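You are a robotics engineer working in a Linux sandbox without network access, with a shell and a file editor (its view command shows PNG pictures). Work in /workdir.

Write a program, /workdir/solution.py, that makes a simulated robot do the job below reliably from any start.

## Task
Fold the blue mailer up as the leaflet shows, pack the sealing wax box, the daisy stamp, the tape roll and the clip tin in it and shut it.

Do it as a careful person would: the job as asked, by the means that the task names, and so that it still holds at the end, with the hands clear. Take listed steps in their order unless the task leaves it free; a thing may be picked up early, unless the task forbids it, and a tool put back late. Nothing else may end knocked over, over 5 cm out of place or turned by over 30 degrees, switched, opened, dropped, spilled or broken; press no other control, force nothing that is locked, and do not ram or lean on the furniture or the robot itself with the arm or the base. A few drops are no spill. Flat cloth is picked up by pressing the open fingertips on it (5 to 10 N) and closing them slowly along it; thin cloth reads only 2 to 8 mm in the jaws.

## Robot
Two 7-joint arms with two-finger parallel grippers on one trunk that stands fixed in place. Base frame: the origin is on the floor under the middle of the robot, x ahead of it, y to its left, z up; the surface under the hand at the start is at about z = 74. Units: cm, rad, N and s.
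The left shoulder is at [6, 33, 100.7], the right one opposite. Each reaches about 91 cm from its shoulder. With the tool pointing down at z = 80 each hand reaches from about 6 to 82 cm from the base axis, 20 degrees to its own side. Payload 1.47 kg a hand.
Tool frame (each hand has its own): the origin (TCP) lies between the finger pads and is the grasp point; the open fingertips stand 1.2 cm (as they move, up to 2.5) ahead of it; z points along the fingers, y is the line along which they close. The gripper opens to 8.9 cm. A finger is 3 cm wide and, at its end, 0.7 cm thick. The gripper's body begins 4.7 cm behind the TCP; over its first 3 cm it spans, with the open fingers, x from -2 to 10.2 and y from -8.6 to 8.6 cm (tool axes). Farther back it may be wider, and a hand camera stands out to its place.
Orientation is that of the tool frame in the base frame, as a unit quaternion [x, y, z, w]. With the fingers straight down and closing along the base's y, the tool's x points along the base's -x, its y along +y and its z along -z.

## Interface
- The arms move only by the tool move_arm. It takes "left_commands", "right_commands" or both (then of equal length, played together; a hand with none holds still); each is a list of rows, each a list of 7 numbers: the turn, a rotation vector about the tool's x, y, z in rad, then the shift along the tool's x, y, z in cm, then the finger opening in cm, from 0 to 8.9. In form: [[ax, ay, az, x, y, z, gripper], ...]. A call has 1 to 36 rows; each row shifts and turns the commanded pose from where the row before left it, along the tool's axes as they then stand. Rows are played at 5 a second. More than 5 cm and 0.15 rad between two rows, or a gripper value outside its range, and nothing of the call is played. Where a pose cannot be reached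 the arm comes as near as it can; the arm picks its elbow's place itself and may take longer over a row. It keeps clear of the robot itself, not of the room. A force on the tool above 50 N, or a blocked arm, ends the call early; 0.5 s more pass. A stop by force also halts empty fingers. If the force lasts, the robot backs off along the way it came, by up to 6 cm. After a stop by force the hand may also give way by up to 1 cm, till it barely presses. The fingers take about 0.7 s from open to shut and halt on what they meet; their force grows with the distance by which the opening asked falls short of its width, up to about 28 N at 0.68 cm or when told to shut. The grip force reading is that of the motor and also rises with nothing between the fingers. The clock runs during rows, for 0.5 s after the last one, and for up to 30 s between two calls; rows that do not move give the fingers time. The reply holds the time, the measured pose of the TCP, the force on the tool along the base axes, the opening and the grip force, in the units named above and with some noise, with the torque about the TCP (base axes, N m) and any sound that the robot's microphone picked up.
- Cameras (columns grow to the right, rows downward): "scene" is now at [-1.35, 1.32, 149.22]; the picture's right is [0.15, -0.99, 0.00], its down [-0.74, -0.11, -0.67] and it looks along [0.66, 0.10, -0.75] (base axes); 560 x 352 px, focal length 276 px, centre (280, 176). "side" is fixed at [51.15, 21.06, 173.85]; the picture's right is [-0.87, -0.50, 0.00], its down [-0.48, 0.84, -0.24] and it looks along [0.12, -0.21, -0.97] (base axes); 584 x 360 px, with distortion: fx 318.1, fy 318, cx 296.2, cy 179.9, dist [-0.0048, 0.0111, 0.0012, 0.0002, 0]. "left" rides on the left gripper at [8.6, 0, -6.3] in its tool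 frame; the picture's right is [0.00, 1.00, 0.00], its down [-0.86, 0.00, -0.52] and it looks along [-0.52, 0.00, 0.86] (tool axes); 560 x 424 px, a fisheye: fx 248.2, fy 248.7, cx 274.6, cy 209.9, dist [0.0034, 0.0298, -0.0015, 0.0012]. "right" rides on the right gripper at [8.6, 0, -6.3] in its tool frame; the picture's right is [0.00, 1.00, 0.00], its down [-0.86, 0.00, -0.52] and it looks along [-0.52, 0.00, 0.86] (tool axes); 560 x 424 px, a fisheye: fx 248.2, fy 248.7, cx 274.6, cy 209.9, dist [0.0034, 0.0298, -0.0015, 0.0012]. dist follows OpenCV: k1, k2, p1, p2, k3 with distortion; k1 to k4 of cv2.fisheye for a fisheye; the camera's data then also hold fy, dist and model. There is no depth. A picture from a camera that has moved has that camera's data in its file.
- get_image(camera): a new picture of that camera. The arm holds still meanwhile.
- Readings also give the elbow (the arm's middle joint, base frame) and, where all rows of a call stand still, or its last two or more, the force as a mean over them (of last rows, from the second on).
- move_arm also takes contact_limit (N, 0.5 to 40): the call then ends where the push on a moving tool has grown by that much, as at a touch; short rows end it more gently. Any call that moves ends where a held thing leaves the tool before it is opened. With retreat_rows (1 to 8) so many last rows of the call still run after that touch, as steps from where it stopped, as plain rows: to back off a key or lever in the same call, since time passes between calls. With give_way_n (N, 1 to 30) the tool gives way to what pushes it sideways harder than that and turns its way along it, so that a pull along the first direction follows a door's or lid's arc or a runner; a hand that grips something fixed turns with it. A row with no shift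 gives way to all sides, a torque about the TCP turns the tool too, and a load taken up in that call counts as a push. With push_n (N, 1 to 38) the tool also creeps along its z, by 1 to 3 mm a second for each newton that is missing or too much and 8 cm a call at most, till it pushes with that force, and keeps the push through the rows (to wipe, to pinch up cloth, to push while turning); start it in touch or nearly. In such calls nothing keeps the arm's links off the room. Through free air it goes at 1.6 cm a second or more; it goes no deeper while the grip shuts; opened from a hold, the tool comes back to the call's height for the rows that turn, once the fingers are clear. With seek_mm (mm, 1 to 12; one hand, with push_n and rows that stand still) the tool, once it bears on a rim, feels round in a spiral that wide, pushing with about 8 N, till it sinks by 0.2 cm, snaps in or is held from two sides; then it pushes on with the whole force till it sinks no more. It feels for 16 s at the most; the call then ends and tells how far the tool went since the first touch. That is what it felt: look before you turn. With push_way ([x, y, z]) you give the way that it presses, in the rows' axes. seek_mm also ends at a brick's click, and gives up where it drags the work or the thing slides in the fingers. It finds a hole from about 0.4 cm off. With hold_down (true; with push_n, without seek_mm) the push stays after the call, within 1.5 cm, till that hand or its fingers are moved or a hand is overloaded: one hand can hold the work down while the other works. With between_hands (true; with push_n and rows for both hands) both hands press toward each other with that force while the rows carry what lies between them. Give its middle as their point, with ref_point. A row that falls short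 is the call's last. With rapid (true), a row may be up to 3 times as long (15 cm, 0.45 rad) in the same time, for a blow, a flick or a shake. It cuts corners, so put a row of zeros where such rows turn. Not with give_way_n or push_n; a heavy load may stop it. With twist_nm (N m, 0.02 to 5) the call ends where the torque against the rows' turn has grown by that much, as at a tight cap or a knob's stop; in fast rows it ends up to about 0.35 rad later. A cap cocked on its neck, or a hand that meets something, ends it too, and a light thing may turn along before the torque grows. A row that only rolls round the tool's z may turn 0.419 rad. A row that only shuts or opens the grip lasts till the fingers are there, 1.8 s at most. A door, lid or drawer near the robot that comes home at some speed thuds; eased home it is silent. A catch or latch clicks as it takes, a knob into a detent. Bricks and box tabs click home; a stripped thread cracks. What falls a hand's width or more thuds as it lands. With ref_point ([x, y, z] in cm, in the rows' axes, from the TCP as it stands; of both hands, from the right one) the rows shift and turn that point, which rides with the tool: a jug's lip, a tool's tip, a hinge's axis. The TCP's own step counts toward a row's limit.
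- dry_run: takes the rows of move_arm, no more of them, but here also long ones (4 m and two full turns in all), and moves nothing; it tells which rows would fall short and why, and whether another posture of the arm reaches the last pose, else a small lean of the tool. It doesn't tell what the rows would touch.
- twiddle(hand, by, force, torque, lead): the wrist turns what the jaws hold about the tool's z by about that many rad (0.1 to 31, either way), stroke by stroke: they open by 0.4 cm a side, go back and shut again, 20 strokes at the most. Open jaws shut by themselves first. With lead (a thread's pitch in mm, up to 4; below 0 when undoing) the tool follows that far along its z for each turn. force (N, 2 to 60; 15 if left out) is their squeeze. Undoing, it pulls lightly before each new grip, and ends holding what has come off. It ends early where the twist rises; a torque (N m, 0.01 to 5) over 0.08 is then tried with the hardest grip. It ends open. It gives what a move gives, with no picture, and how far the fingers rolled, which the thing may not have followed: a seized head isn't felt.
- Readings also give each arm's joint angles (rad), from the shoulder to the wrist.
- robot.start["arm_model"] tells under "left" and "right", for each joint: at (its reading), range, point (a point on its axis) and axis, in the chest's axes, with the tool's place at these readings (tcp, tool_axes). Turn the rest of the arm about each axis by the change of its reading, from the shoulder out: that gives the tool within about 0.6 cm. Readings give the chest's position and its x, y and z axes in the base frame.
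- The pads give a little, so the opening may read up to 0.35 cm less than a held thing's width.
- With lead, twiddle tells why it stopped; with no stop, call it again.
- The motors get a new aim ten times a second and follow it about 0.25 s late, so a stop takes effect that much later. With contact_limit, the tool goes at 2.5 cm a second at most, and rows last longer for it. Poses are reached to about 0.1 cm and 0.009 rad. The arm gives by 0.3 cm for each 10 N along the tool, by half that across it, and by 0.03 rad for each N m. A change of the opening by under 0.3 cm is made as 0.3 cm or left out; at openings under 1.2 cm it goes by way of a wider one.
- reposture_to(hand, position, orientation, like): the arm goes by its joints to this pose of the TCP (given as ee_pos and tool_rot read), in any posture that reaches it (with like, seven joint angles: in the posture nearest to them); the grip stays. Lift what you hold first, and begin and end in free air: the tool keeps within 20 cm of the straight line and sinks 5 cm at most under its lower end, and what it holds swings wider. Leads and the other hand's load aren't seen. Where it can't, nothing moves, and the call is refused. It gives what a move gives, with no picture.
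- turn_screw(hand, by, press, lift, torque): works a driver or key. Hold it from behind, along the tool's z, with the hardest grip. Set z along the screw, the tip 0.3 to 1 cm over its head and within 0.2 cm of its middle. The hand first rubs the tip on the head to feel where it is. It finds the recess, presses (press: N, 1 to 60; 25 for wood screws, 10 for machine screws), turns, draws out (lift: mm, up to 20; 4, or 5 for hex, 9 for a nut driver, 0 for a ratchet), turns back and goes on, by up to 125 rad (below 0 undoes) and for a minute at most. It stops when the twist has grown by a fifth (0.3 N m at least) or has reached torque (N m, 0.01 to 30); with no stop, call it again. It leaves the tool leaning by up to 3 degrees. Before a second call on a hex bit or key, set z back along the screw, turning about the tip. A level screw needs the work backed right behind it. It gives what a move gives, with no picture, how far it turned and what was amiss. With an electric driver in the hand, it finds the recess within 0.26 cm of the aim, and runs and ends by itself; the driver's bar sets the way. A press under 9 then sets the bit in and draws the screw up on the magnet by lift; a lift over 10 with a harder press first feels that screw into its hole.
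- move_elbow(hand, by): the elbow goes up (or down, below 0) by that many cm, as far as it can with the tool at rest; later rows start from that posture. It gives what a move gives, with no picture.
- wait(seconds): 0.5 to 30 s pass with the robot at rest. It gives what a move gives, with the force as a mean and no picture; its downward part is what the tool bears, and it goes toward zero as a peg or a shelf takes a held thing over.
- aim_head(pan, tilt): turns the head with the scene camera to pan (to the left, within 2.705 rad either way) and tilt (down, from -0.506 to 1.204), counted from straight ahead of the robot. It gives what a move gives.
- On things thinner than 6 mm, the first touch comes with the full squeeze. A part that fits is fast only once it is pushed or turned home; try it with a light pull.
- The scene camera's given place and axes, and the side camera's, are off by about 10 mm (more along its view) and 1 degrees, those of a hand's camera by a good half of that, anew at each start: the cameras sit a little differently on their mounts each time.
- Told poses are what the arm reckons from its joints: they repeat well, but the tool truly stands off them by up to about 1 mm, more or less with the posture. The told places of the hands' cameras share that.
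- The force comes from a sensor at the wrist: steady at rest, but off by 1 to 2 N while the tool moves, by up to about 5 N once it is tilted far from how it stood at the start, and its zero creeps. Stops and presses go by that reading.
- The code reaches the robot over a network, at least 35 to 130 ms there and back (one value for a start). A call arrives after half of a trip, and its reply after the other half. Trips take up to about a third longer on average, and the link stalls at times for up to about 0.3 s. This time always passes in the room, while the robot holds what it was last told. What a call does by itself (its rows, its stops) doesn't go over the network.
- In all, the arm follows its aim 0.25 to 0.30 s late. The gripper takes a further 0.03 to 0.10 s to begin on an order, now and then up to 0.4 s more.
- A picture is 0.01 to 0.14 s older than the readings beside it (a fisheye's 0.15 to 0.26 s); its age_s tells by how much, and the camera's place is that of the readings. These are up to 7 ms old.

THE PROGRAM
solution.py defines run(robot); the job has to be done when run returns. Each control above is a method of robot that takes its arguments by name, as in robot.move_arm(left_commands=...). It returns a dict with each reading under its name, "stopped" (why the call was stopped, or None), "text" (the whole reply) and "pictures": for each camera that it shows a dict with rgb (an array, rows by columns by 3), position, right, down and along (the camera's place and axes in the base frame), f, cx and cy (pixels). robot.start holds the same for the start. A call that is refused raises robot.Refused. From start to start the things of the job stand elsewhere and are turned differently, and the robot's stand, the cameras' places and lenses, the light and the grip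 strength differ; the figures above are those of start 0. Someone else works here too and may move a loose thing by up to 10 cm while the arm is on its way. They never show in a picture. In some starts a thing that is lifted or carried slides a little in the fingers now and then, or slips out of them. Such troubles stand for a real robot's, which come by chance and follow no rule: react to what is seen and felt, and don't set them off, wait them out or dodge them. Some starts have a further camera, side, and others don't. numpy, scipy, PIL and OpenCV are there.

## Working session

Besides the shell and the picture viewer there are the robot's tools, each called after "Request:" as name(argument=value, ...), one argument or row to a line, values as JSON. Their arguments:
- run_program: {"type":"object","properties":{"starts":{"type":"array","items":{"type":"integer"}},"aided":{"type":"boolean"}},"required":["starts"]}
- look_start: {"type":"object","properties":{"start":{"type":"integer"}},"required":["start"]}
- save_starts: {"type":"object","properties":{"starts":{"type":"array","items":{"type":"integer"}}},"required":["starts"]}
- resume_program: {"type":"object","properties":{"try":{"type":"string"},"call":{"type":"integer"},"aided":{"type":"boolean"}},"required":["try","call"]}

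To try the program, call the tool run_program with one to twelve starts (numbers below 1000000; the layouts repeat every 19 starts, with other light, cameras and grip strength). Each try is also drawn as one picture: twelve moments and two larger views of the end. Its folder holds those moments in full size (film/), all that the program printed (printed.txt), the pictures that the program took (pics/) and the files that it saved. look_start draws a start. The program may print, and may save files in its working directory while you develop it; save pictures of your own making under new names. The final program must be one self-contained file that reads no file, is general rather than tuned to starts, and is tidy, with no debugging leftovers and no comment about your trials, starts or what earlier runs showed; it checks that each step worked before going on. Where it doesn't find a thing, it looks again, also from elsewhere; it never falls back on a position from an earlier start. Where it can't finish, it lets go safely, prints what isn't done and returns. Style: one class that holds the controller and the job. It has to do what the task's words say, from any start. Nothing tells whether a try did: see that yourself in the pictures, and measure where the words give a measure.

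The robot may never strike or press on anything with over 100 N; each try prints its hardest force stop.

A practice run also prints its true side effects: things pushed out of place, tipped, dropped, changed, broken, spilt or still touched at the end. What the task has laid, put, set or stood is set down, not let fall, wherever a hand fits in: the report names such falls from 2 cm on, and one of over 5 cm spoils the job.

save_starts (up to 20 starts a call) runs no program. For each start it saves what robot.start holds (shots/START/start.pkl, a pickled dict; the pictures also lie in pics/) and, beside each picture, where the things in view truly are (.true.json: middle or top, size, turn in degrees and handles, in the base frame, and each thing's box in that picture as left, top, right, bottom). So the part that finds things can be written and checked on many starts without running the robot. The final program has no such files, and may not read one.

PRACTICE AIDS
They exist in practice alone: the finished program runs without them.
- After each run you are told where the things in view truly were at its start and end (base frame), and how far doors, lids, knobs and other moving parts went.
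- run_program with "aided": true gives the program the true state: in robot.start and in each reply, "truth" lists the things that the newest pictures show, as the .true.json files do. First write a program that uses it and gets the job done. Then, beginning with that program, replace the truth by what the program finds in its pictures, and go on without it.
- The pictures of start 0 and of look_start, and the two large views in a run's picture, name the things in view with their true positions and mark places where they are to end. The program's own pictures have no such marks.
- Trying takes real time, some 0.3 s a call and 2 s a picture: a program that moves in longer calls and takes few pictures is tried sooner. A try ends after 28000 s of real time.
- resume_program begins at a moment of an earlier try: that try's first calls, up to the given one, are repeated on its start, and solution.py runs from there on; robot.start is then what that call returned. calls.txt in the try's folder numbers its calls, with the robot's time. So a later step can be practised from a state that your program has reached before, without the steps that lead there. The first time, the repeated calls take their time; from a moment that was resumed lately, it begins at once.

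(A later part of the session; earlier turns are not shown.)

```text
start 30: the program ran to its end; ended at 733 s after 365 calls; force stops 0; side effects: none; picture: runs/056_start30/film.png
truly, at the start (base frame, cm): blue mailer middle [59.6, 23.1, 74.1], turned -89.0 degrees; sealing wax box middle [67.8, -23.2, 75.4], turned -95.0 degrees; blue mailer inside top [60.0, 23.1, 74.2], turned -89.0 degrees; daisy stamp middle [60.0, -12.6, 75.5], turned 172.0 degrees; tape roll middle [68.0, -12.7, 75.4], turned 179.0 degrees; clip tin middle [59.8, -23.6, 75.4], turned -166.0 degrees; blue mailer front wall middle [51.1, 22.9, 74.1], turned to 0.0 degrees (shut 90.0, open 0.0); blue mailer right front ear middle [51.5, 11.6, 74.1], turned to -0.0 degrees (shut 90.0, open 0.0); blue mailer left front ear middle [51.0, 34.2, 74.1], turned to -0.0 degrees (shut 90.0, open 0.0); gift tray middle [63.9, -18.7, 74.6], turned 179.0 degrees; blue mailer right outer wall middle [59.8, 11.1, 74.1], turned to -0.0 degrees (shut 90.0, open 0.0); blue mailer left outer wall middle [59.3, 35.0, 74.1], turned to -0.0 degrees (shut 90.0, open 0.0); blue mailer right wall top middle [59.9, 8.1, 74.1], turned to 0.0 degrees (shut 90.0, open 0.0); blue mailer left wall top middle [59.2, 38.1, 74.1], turned to 0.0 degrees (shut 90.0, open 0.0); blue mailer right inner wall middle [59.9, 5.0, 74.1], turned to 0.0 degrees (shut 90.0, open 0.0); blue mailer left inner wall middle [59.2, 41.1, 74.1], turned to 0.0 degrees (shut 90.0, open 0.0)
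truly, at the end (base frame, cm): blue mailer middle [57.1, 14.2, 74.1], turned -90.0 degrees; sealing wax box middle [58.4, 9.8, 75.2], turned 0.0 degrees; blue mailer inside top [57.5, 14.2, 74.2], turned -90.0 degrees; daisy stamp middle [55.4, 13.8, 75.3], turned 180.0 degrees; tape roll middle [55.5, 18.5, 75.2], turned -178.0 degrees; clip tin middle [60.0, 16.5, 75.2], turned -121.0 degrees; blue mailer left wall top middle [57.1, 23.1, 79.8], turned to 88.1 degrees (shut 90.0, open 0.0); blue mailer right wall top middle [57.1, 5.4, 79.8], turned to 87.4 degrees (shut 90.0, open 0.0); blue mailer left front ear middle [53.9, 23.1, 76.8], turned to 89.5 degrees (shut 90.0, open 0.0); blue mailer right front ear middle [53.9, 5.4, 76.8], turned to 89.5 degrees (shut 90.0, open 0.0); blue mailer right lid wing middle [57.0, 6.2, 77.5], turned to 95.1 degrees (shut 90.0, open 0.0); blue mailer left lid wing middle [57.0, 22.3, 77.5], turned to 95.7 degrees (shut 90.0, open 0.0); blue mailer left outer wall middle [57.1, 23.4, 77.0], turned to 89.5 degrees (shut 90.0, open 0.0); blue mailer right outer wall middle [57.1, 5.1, 77.0], turned to 89.6 degrees (shut 90.0, open 0.0); blue mailer right inner wall middle [57.1, 5.6, 77.0], turned to 92.8 degrees (shut 90.0, open 0.0); blue mailer left inner wall middle [57.1, 22.9, 77.0], turned to 91.5 degrees (shut 90.0, open 0.0)
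truly, parts that move: blue mailer front wall turns from 90 (shut) to 0 (open) degrees: 0 at the start, 0 to 160.3 on the way, 89.5 at the end; blue mailer right front ear turns from 90 (shut) to 0 (open) degrees: -0 at the start, -68.8 to 162.8 on the way, 89.5 at the end; blue mailer left front ear turns from 90 (shut) to 0 (open) degrees: -0 at the start, -68.8 to 158.6 on the way, 89.5 at the end; blue mailer right outer wall turns from 90 (shut) to 0 (open) degrees: -0 at the start, -0 to 90.5 on the way, 89.6 at the end; blue mailer left outer wall turns from 90 (shut) to 0 (open) degrees: -0 at the start, -0 to 90.4 on the way, 89.5 at the end; blue mailer right wall top turns from 90 (shut) to 0 (open) degrees: 0 at the start, 0 to 102.7 on the way, 87.4 at the end; blue mailer left wall top turns from 90 (shut) to 0 (open) degrees: 0 at the start, 0 to 103.5 on the way, 88.1 at the end; blue mailer right inner wall turns from 90 (shut) to 0 (open) degrees: 0 at the start, 0 to 105.4 on the way, 92.8 at the end
The mailer is folded, packed and shut.

start 32: the program ran to its end; ended at 675 s after 348 calls; force stops 0; side effects: none; picture: runs/056_start32/film.png
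truly, at the start (base frame, cm): blue mailer middle [61.1, 18.7, 74.1], turned -75.0 degrees; sealing wax box middle [66.9, -27.0, 75.4], turned -86.0 degrees; blue mailer inside top [61.5, 18.8, 74.2], turned -75.0 degrees; daisy stamp middle [57.5, -17.7, 75.5], turned -179.0 degrees; tape roll middle [65.4, -16.6, 75.4], turned -172.0 degrees; clip tin middle [59.0, -28.6, 75.4], turned -157.0 degrees; blue mailer front wall middle [53.0, 16.5, 74.1], turned to 0.0 degrees (shut 90.0, open 0.0); blue mailer left front ear middle [50.1, 27.5, 74.1], turned to -0.0 degrees (shut 90.0, open 0.0); blue mailer right front ear middle [56.0, 5.7, 74.1], turned to -0.0 degrees (shut 90.0, open 0.0); gift tray middle [62.3, -23.1, 74.6], turned -172.0 degrees; blue mailer left outer wall middle [58.0, 30.3, 74.1], turned to -0.0 degrees (shut 90.0, open 0.0); blue mailer right outer wall middle [64.2, 7.2, 74.1], turned to -0.0 degrees (shut 90.0, open 0.0); blue mailer left wall top middle [57.2, 33.2, 74.1], turned to 0.0 degrees (shut 90.0, open 0.0); blue mailer right wall top middle [65.0, 4.2, 74.1], turned to 0.0 degrees (shut 90.0, open 0.0); blue mailer left inner wall middle [56.4, 36.2, 74.1], turned to 0.0 degrees (shut 90.0, open 0.0)
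truly, at the end (base frame, cm): blue mailer middle [57.0, 10.0, 74.1], turned -90.0 degrees; sealing wax box middle [58.1, 5.5, 75.2], turned 2.0 degrees; blue mailer inside top [57.4, 10.0, 74.2], turned -90.0 degrees; daisy stamp middle [55.5, 9.5, 75.3], turned -179.0 degrees; tape roll middle [55.6, 14.3, 75.2], turned -174.0 degrees; clip tin middle [59.7, 12.3, 75.2], turned -157.0 degrees; blue mailer right wall top middle [57.0, 1.2, 79.8], turned to 88.4 degrees (shut 90.0, open 0.0); blue mailer left wall top middle [57.0, 18.9, 79.8], turned to 88.2 degrees (shut 90.0, open 0.0); blue mailer right lid wing middle [57.0, 1.9, 77.5], turned to 93.6 degrees (shut 90.0, open 0.0); blue mailer right front ear middle [53.9, 1.2, 76.8], turned to 89.5 degrees (shut 90.0, open 0.0); blue mailer left front ear middle [53.9, 18.9, 76.8], turned to 89.5 degrees (shut 90.0, open 0.0); blue mailer left lid wing middle [57.0, 18.1, 77.5], turned to 95.0 degrees (shut 90.0, open 0.0); blue mailer right outer wall middle [57.0, 0.9, 77.0], turned to 89.6 degrees (shut 90.0, open 0.0); blue mailer left outer wall middle [57.0, 19.1, 77.0], turned to 89.6 degrees (shut 90.0, open 0.0); blue mailer right inner wall middle [57.0, 1.4, 77.0], turned to 91.7 degrees (shut 90.0, open 0.0); blue mailer left inner wall middle [57.0, 18.7, 77.0], turned to 91.9 degrees (shut 90.0, open 0.0)
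truly, parts that move: blue mailer front wall turns from 90 (shut) to 0 (open) degrees: 0 at the start, 0 to 160 on the way, 89.4 at the end; blue mailer left front ear turns from 90 (shut) to 0 (open) degrees: -0 at the start, -67.9 to 160.7 on the way, 89.5 at the end; blue mailer right front ear turns from 90 (shut) to 0 (open) degrees: -0 at the start, -67.9 to 164.5 on the way, 89.5 at the end; blue mailer left outer wall turns from 90 (shut) to 0 (open) degrees: -0 at the start, -0 to 90.4 on the way, 89.6 at the end; blue mailer right outer wall turns from 90 (shut) to 0 (open) degrees: -0 at the start, -0 to 90.5 on the way, 89.6 at the end; blue mailer left wall top turns from 90 (shut) to 0 (open) degrees: 0 at the start, 0 to 103.5 on the way, 88.2 at the end; blue mailer right wall top turns from 90 (shut) to 0 (open) degrees: 0 at the start, 0 to 102.8 on the way, 88.4 at the end; blue mailer left inner wall turns from 90 (shut) to 0 (open) degrees: 0 at the start, 0 to 98 on the way, 91.9 at the end
The mailer is folded, packed and shut.

start 54: the program ran to its end; ended at 673 s after 349 calls; force stops 1, the hardest at 50 N; side effects: none; picture: runs/056_start54/film.png
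truly, at the start (base frame, cm): blue mailer middle [59.2, 17.1, 74.1], turned -72.0 degrees; sealing wax box middle [71.5, -12.0, 75.4], turned 0.0 degrees; blue mailer inside top [59.6, 17.3, 74.2], turned -72.0 degrees; daisy stamp middle [61.7, -20.8, 75.5], turned -93.0 degrees; tape roll middle [61.1, -12.8, 75.4], turned -86.0 degrees; clip tin middle [72.6, -19.9, 75.4], turned -71.0 degrees; blue mailer front wall middle [51.2, 14.5, 74.1], turned to 0.0 degrees (shut 90.0, open 0.0); blue mailer left front ear middle [47.8, 25.2, 74.1], turned to -0.0 degrees (shut 90.0, open 0.0); blue mailer right front ear middle [54.9, 3.8, 74.1], turned to -0.0 degrees (shut 90.0, open 0.0); blue mailer left outer wall middle [55.4, 28.5, 74.1], turned to -0.0 degrees (shut 90.0, open 0.0); blue mailer left wall top middle [54.4, 31.4, 74.1], turned to 0.0 degrees (shut 90.0, open 0.0); blue mailer left inner wall middle [53.5, 34.3, 74.1], turned to 0.0 degrees (shut 90.0, open 0.0); blue mailer right outer wall middle [63.0, 5.8, 74.1], turned to -0.0 degrees (shut 90.0, open 0.0); blue mailer back wall middle [67.2, 19.8, 74.1], turned to -0.0 degrees (shut 90.0, open 0.0); blue mailer right wall top middle [64.0, 2.9, 74.1], turned to 0.0 degrees (shut 90.0, open 0.0); blue mailer left back ear middle [63.5, 30.5, 74.1], turned to 0.0 degrees (shut 90.0, open 0.0)
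truly, at the end (base frame, cm): blue mailer middle [56.7, 14.9, 74.1], turned -90.0 degrees; sealing wax box middle [57.4, 10.3, 75.2], turned 1.0 degrees; blue mailer inside top [57.1, 14.9, 74.2], turned -90.0 degrees; daisy stamp middle [55.0, 14.1, 75.3], turned 1.0 degrees; tape roll middle [55.1, 19.0, 75.2], turned -85.0 degrees; clip tin middle [59.8, 16.9, 75.2], turned -71.0 degrees; blue mailer left wall top middle [56.7, 23.7, 79.8], turned to 88.4 degrees (shut 90.0, open 0.0); blue mailer right wall top middle [56.7, 6.0, 79.8], turned to 88.2 degrees (shut 90.0, open 0.0); blue mailer left lid wing middle [56.7, 23.0, 77.5], turned to 93.2 degrees (shut 90.0, open 0.0); blue mailer left front ear middle [53.6, 23.7, 76.8], turned to 89.5 degrees (shut 90.0, open 0.0); blue mailer right lid wing middle [56.6, 6.8, 77.5], turned to 94.2 degrees (shut 90.0, open 0.0); blue mailer left outer wall middle [56.7, 24.0, 77.0], turned to 89.6 degrees (shut 90.0, open 0.0); blue mailer right front ear middle [53.5, 6.0, 76.8], turned to 89.5 degrees (shut 90.0, open 0.0); blue mailer right outer wall middle [56.7, 5.8, 77.0], turned to 89.6 degrees (shut 90.0, open 0.0); blue mailer left inner wall middle [56.7, 23.5, 77.0], turned to 91.7 degrees (shut 90.0, open 0.0); blue mailer right inner wall middle [56.7, 6.2, 77.0], turned to 91.9 degrees (shut 90.0, open 0.0)
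truly, parts that move: blue mailer front wall turns from 90 (shut) to 0 (open) degrees: 0 at the start, 0 to 159 on the way, 89.5 at the end; blue mailer left front ear turns from 90 (shut) to 0 (open) degrees: -0 at the start, -64.4 to 159.3 on the way, 89.5 at the end; blue mailer right front ear turns from 90 (shut) to 0 (open) degrees: -0 at the start, -64.4 to 165 on the way, 89.5 at the end; blue mailer left outer wall turns from 90 (shut) to 0 (open) degrees: -0 at the start, -0 to 90.4 on the way, 89.6 at the end; blue mailer left wall top turns from 90 (shut) to 0 (open) degrees: 0 at the start, 0 to 103.5 on the way, 88.4 at the end; blue mailer left inner wall turns from 90 (shut) to 0 (open) degrees: 0 at the start, 0 to 97 on the way, 91.7 at the end; blue mailer right outer wall turns from 90 (shut) to 0 (open) degrees: -0 at the start, -0 to 90.5 on the way, 89.6 at the end; blue mailer back wall turns from 90 (shut) to 0 (open) degrees: -0 at the start, -0 to 156.9 on the way, 90.7 at the end
The mailer is folded, packed and shut.

start 37: the program ran to its end; ended at 573 s after 325 calls; force stops 1, the hardest at 50 N; side effects: none; picture: runs/056_start37/film.png
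truly, at the start (base frame, cm): blue mailer middle [62.0, 23.6, 74.1], turned -93.0 degrees; sealing wax box middle [58.8, -11.4, 75.4], turned 163.0 degrees; blue mailer inside top [62.4, 23.6, 74.2], turned -93.0 degrees; daisy stamp middle [70.8, -6.0, 75.5], turned 70.0 degrees; tape roll middle [69.1, -13.8, 75.4], turned 77.0 degrees; clip tin middle [60.1, -3.5, 75.4], turned 92.0 degrees; blue mailer front wall middle [53.6, 24.0, 74.1], turned to 0.0 degrees (shut 90.0, open 0.0); blue mailer left front ear middle [54.3, 35.3, 74.1], turned to -0.0 degrees (shut 90.0, open 0.0); blue mailer right front ear middle [53.2, 12.7, 74.1], turned to -0.0 degrees (shut 90.0, open 0.0); blue mailer left outer wall middle [62.6, 35.5, 74.1], turned to -0.0 degrees (shut 90.0, open 0.0); blue mailer left wall top middle [62.7, 38.6, 74.1], turned to 0.0 degrees (shut 90.0, open 0.0); blue mailer left inner wall middle [62.8, 41.7, 74.1], turned to 0.0 degrees (shut 90.0, open 0.0); blue mailer right outer wall middle [61.5, 11.7, 74.1], turned to -0.0 degrees (shut 90.0, open 0.0); gift tray middle [64.1, -8.5, 74.6], turned 77.0 degrees; blue mailer right wall top middle [61.3, 8.6, 74.1], turned to 0.0 degrees (shut 90.0, open 0.0); blue mailer back wall middle [70.5, 23.2, 74.1], turned to -0.0 degrees (shut 90.0, open 0.0)
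truly, at the end (base frame, cm): blue mailer middle [55.3, 18.4, 74.1], turned -84.0 degrees; sealing wax box middle [56.9, 14.4, 75.2], turned 179.0 degrees; blue mailer inside top [55.7, 18.5, 74.2], turned -84.0 degrees; daisy stamp middle [53.7, 17.9, 75.3], turned 6.0 degrees; tape roll middle [53.1, 22.5, 75.2], turned 78.0 degrees; clip tin middle [57.6, 21.0, 75.2], turned 98.0 degrees; blue mailer left lid wing middle [60.7, 29.4, 85.4], turned to -1.1 degrees (shut 90.0, open 0.0); blue mailer tuck flap middle [63.0, 19.2, 93.2], turned to 1.1 degrees (shut 90.0, open 0.0); blue mailer left wall top middle [54.3, 27.2, 79.8], turned to 94.0 degrees (shut 90.0, open 0.0); blue mailer lid middle [61.8, 19.1, 85.2], turned to -8.3 degrees (shut 90.0, open 0.0); blue mailer left outer wall middle [54.3, 27.5, 77.0], turned to 89.6 degrees (shut 90.0, open 0.0); blue mailer left inner wall middle [54.4, 27.0, 77.0], turned to 85.7 degrees (shut 90.0, open 0.0); blue mailer left front ear middle [51.3, 26.9, 76.8], turned to 89.5 degrees (shut 90.0, open 0.0); blue mailer left back ear middle [57.5, 27.6, 76.8], turned to 89.5 degrees (shut 90.0, open 0.0); blue mailer front wall middle [49.8, 17.8, 76.9], turned to 90.7 degrees (shut 90.0, open 0.0); blue mailer back wall middle [60.9, 19.0, 77.0], turned to 89.3 degrees (shut 90.0, open 0.0)
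truly, parts that move: blue mailer front wall turns from 90 (shut) to 0 (open) degrees: 0 at the start, 0 to 161.1 on the way, 90.7 at the end; blue mailer left front ear turns from 90 (shut) to 0 (open) degrees: -0 at the start, -70.4 to 162.1 on the way, 89.5 at the end; blue mailer right front ear turns from 90 (shut) to 0 (open) degrees: -0 at the start, -70.4 to 168.7 on the way, 89.5 at the end; blue mailer left outer wall turns from 90 (shut) to 0 (open) degrees: -0 at the start, -0 to 90.2 on the way, 89.6 at the end; blue mailer left wall top turns from 90 (shut) to 0 (open) degrees: 0 at the start, 0 to 100.6 on the way, 94 at the end; blue mailer left inner wall turns from 90 (shut) to 0 (open) degrees: 0 at the start, 0 to 103.9 on the way, 85.7 at the end; blue mailer right outer wall turns from 90 (shut) to 0 (open) degrees: -0 at the start, -0 to 90.5 on the way, 89.6 at the end; blue mailer right wall top turns from 90 (shut) to 0 (open) degrees: 0 at the start, 0 to 102.8 on the way, 87.4 at the end
Stopped: the right arm found no way to its next place. Not done: the lid's wings, creasing the lid, the tuck flap, shutting the lid.

start 19: the program ran to its end; ended at 708 s after 368 calls; force stops 0; side effects: none; picture: runs/056_start19/film.png
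truly, at the start (base frame, cm): blue mailer middle [58.6, 23.9, 74.1], turned -88.0 degrees; sealing wax box middle [76.2, -18.1, 75.4], turned -88.0 degrees; blue mailer inside top [59.0, 23.9, 74.2], turned -88.0 degrees; daisy stamp middle [67.2, -8.5, 75.5], turned 179.0 degrees; tape roll middle [75.1, -7.7, 75.4], turned -174.0 degrees; clip tin middle [68.3, -19.5, 75.4], turned -159.0 degrees; blue mailer front wall middle [50.1, 23.5, 74.1], turned to 0.0 degrees (shut 90.0, open 0.0); blue mailer right front ear middle [50.8, 12.2, 74.1], turned to -0.0 degrees (shut 90.0, open 0.0); blue mailer left front ear middle [49.8, 34.8, 74.1], turned to -0.0 degrees (shut 90.0, open 0.0); blue mailer right outer wall middle [59.1, 11.9, 74.1], turned to -0.0 degrees (shut 90.0, open 0.0); blue mailer right wall top middle [59.2, 8.8, 74.1], turned to 0.0 degrees (shut 90.0, open 0.0); blue mailer right inner wall middle [59.3, 5.8, 74.1], turned to 0.0 degrees (shut 90.0, open 0.0); blue mailer left outer wall middle [58.0, 35.8, 74.1], turned to -0.0 degrees (shut 90.0, open 0.0); blue mailer left wall top middle [57.9, 38.9, 74.1], turned to 0.0 degrees (shut 90.0, open 0.0); blue mailer back wall middle [67.0, 24.2, 74.1], turned to -0.0 degrees (shut 90.0, open 0.0); blue mailer right back ear middle [67.3, 12.9, 74.1], turned to 0.0 degrees (shut 90.0, open 0.0)
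truly, at the end (base frame, cm): blue mailer middle [56.7, 14.6, 74.1], turned -86.0 degrees; sealing wax box middle [58.2, 10.2, 75.2], turned -175.0 degrees; blue mailer inside top [57.1, 14.7, 74.2], turned -86.0 degrees; daisy stamp middle [54.3, 14.0, 75.3], turned -176.0 degrees; tape roll middle [54.2, 18.9, 75.2], turned -174.0 degrees; clip tin middle [59.2, 17.0, 75.2], turned -153.0 degrees; blue mailer left wall top middle [56.0, 23.5, 79.8], turned to 87.5 degrees (shut 90.0, open 0.0); blue mailer right wall top middle [57.3, 5.8, 79.8], turned to 88.4 degrees (shut 90.0, open 0.0); blue mailer right front ear middle [54.1, 5.6, 76.8], turned to 89.5 degrees (shut 90.0, open 0.0); blue mailer left lid wing middle [56.0, 22.6, 77.5], turned to 95.6 degrees (shut 90.0, open 0.0); blue mailer left outer wall middle [56.0, 23.7, 77.0], turned to 89.6 degrees (shut 90.0, open 0.0); blue mailer right lid wing middle [57.2, 6.6, 77.5], turned to 96.8 degrees (shut 90.0, open 0.0); blue mailer left front ear middle [52.9, 23.2, 76.8], turned to 89.5 degrees (shut 90.0, open 0.0); blue mailer left inner wall middle [56.0, 23.2, 77.0], turned to 92.5 degrees (shut 90.0, open 0.0); blue mailer right outer wall middle [57.3, 5.6, 77.0], turned to 89.6 degrees (shut 90.0, open 0.0); blue mailer right inner wall middle [57.3, 6.0, 77.0], turned to 91.8 degrees (shut 90.0, open 0.0)
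truly, parts that move: blue mailer front wall turns from 90 (shut) to 0 (open) degrees: 0 at the start, 0 to 158.4 on the way, 89.4 at the end; blue mailer right front ear turns from 90 (shut) to 0 (open) degrees: -0 at the start, -62.4 to 161.6 on the way, 89.5 at the end; blue mailer left front ear turns from 90 (shut) to 0 (open) degrees: -0 at the start, -62.4 to 162.4 on the way, 89.5 at the end; blue mailer right outer wall turns from 90 (shut) to 0 (open) degrees: -0 at the start, -0 to 90.4 on the way, 89.6 at the end; blue mailer right wall top turns from 90 (shut) to 0 (open) degrees: 0 at the start, 0 to 102.9 on the way, 88.4 at the end; blue mailer right inner wall turns from 90 (shut) to 0 (open) degrees: 0 at the start, 0 to 104 on the way, 91.8 at the end; blue mailer left outer wall turns from 90 (shut) to 0 (open) degrees: -0 at the start, -0 to 90.4 on the way, 89.6 at the end; blue mailer left wall top turns from 90 (shut) to 0 (open) degrees: 0 at the start, 0 to 103.3 on the way, 87.5 at the end
The mailer is folded, packed and shut.

start 26: the program ran to its end; ended at 673 s after 360 calls; force stops 0; side effects: none; picture: runs/056_start26/film.png
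truly, at the start (base frame, cm): blue mailer middle [60.6, 13.0, 74.1], turned -75.0 degrees; sealing wax box middle [69.7, -21.1, 75.4], turned 11.0 degrees; blue mailer inside top [61.0, 13.1, 74.2], turned -75.0 degrees; daisy stamp middle [61.7, -31.6, 75.5], turned -82.0 degrees; tape roll middle [59.6, -23.9, 75.4], turned -75.0 degrees; clip tin middle [72.3, -28.7, 75.4], turned -60.0 degrees; blue mailer left front ear middle [49.7, 21.7, 74.1], turned to -0.0 degrees (shut 90.0, open 0.0); blue mailer front wall middle [52.5, 10.8, 74.1], turned to 0.0 degrees (shut 90.0, open 0.0); blue mailer left outer wall middle [57.5, 24.5, 74.1], turned to -0.0 degrees (shut 90.0, open 0.0); blue mailer left wall top middle [56.7, 27.5, 74.1], turned to 0.0 degrees (shut 90.0, open 0.0); blue mailer left inner wall middle [55.9, 30.4, 74.1], turned to 0.0 degrees (shut 90.0, open 0.0); blue mailer right front ear middle [55.5, -0.1, 74.1], turned to -0.0 degrees (shut 90.0, open 0.0); blue mailer left back ear middle [65.7, 26.0, 74.1], turned to 0.0 degrees (shut 90.0, open 0.0); blue mailer right outer wall middle [63.7, 1.4, 74.1], turned to -0.0 degrees (shut 90.0, open 0.0); blue mailer back wall middle [68.8, 15.2, 74.1], turned to -0.0 degrees (shut 90.0, open 0.0); blue mailer right wall top middle [64.5, -1.5, 74.1], turned to 0.0 degrees (shut 90.0, open 0.0)
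truly, at the end (base frame, cm): blue mailer middle [56.6, 6.8, 74.1], turned -89.0 degrees; sealing wax box middle [57.3, 2.3, 75.2], turned 1.0 degrees; blue mailer inside top [57.0, 6.8, 74.2], turned -89.0 degrees; daisy stamp middle [54.6, 6.2, 75.3], turned 1.0 degrees; tape roll middle [55.1, 11.0, 75.2], turned -70.0 degrees; clip tin middle [59.3, 9.0, 75.2], turned -59.0 degrees; blue mailer left wall top middle [56.5, 15.7, 79.8], turned to 92.3 degrees (shut 90.0, open 0.0); blue mailer right wall top middle [56.7, -2.0, 79.8], turned to 88.0 degrees (shut 90.0, open 0.0); blue mailer left lid wing middle [56.4, 14.9, 77.5], turned to 93.5 degrees (shut 90.0, open 0.0); blue mailer left front ear middle [53.3, 15.6, 76.8], turned to 89.5 degrees (shut 90.0, open 0.0); blue mailer left outer wall middle [56.4, 15.9, 77.0], turned to 89.5 degrees (shut 90.0, open 0.0); blue mailer right lid wing middle [56.6, -1.2, 77.5], turned to 95.7 degrees (shut 90.0, open 0.0); blue mailer right front ear middle [53.5, -2.1, 76.8], turned to 89.5 degrees (shut 90.0, open 0.0); blue mailer right outer wall middle [56.7, -2.3, 77.0], turned to 89.6 degrees (shut 90.0, open 0.0); blue mailer left inner wall middle [56.5, 15.4, 77.0], turned to 87.0 degrees (shut 90.0, open 0.0); blue mailer right inner wall middle [56.7, -1.8, 77.0], turned to 92.1 degrees (shut 90.0, open 0.0)
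truly, parts that move: blue mailer left front ear turns from 90 (shut) to 0 (open) degrees: -0 at the start, -68.1 to 158.1 on the way, 89.5 at the end; blue mailer front wall turns from 90 (shut) to 0 (open) degrees: 0 at the start, 0 to 160.1 on the way, 89.4 at the end; blue mailer left outer wall turns from 90 (shut) to 0 (open) degrees: -0 at the start, -0 to 90.4 on the way, 89.5 at the end; blue mailer left wall top turns from 90 (shut) to 0 (open) degrees: 0 at the start, 0 to 98.8 on the way, 92.3 at the end; blue mailer left inner wall turns from 90 (shut) to 0 (open) degrees: 0 at the start, 0 to 104 on the way, 87 at the end; blue mailer right front ear turns from 90 (shut) to 0 (open) degrees: -0 at the start, -68.1 to 166.3 on the way, 89.5 at the end; blue mailer left back ear turns from 90 (shut) to 0 (open) degrees: 0 at the start, -28.5 to 159.2 on the way, 89.5 at the end; blue mailer right outer wall turns from 90 (shut) to 0 (open) degrees: -0 at the start, -0 to 90.5 on the way, 89.6 at the end
The mailer is folded, packed and shut.
```

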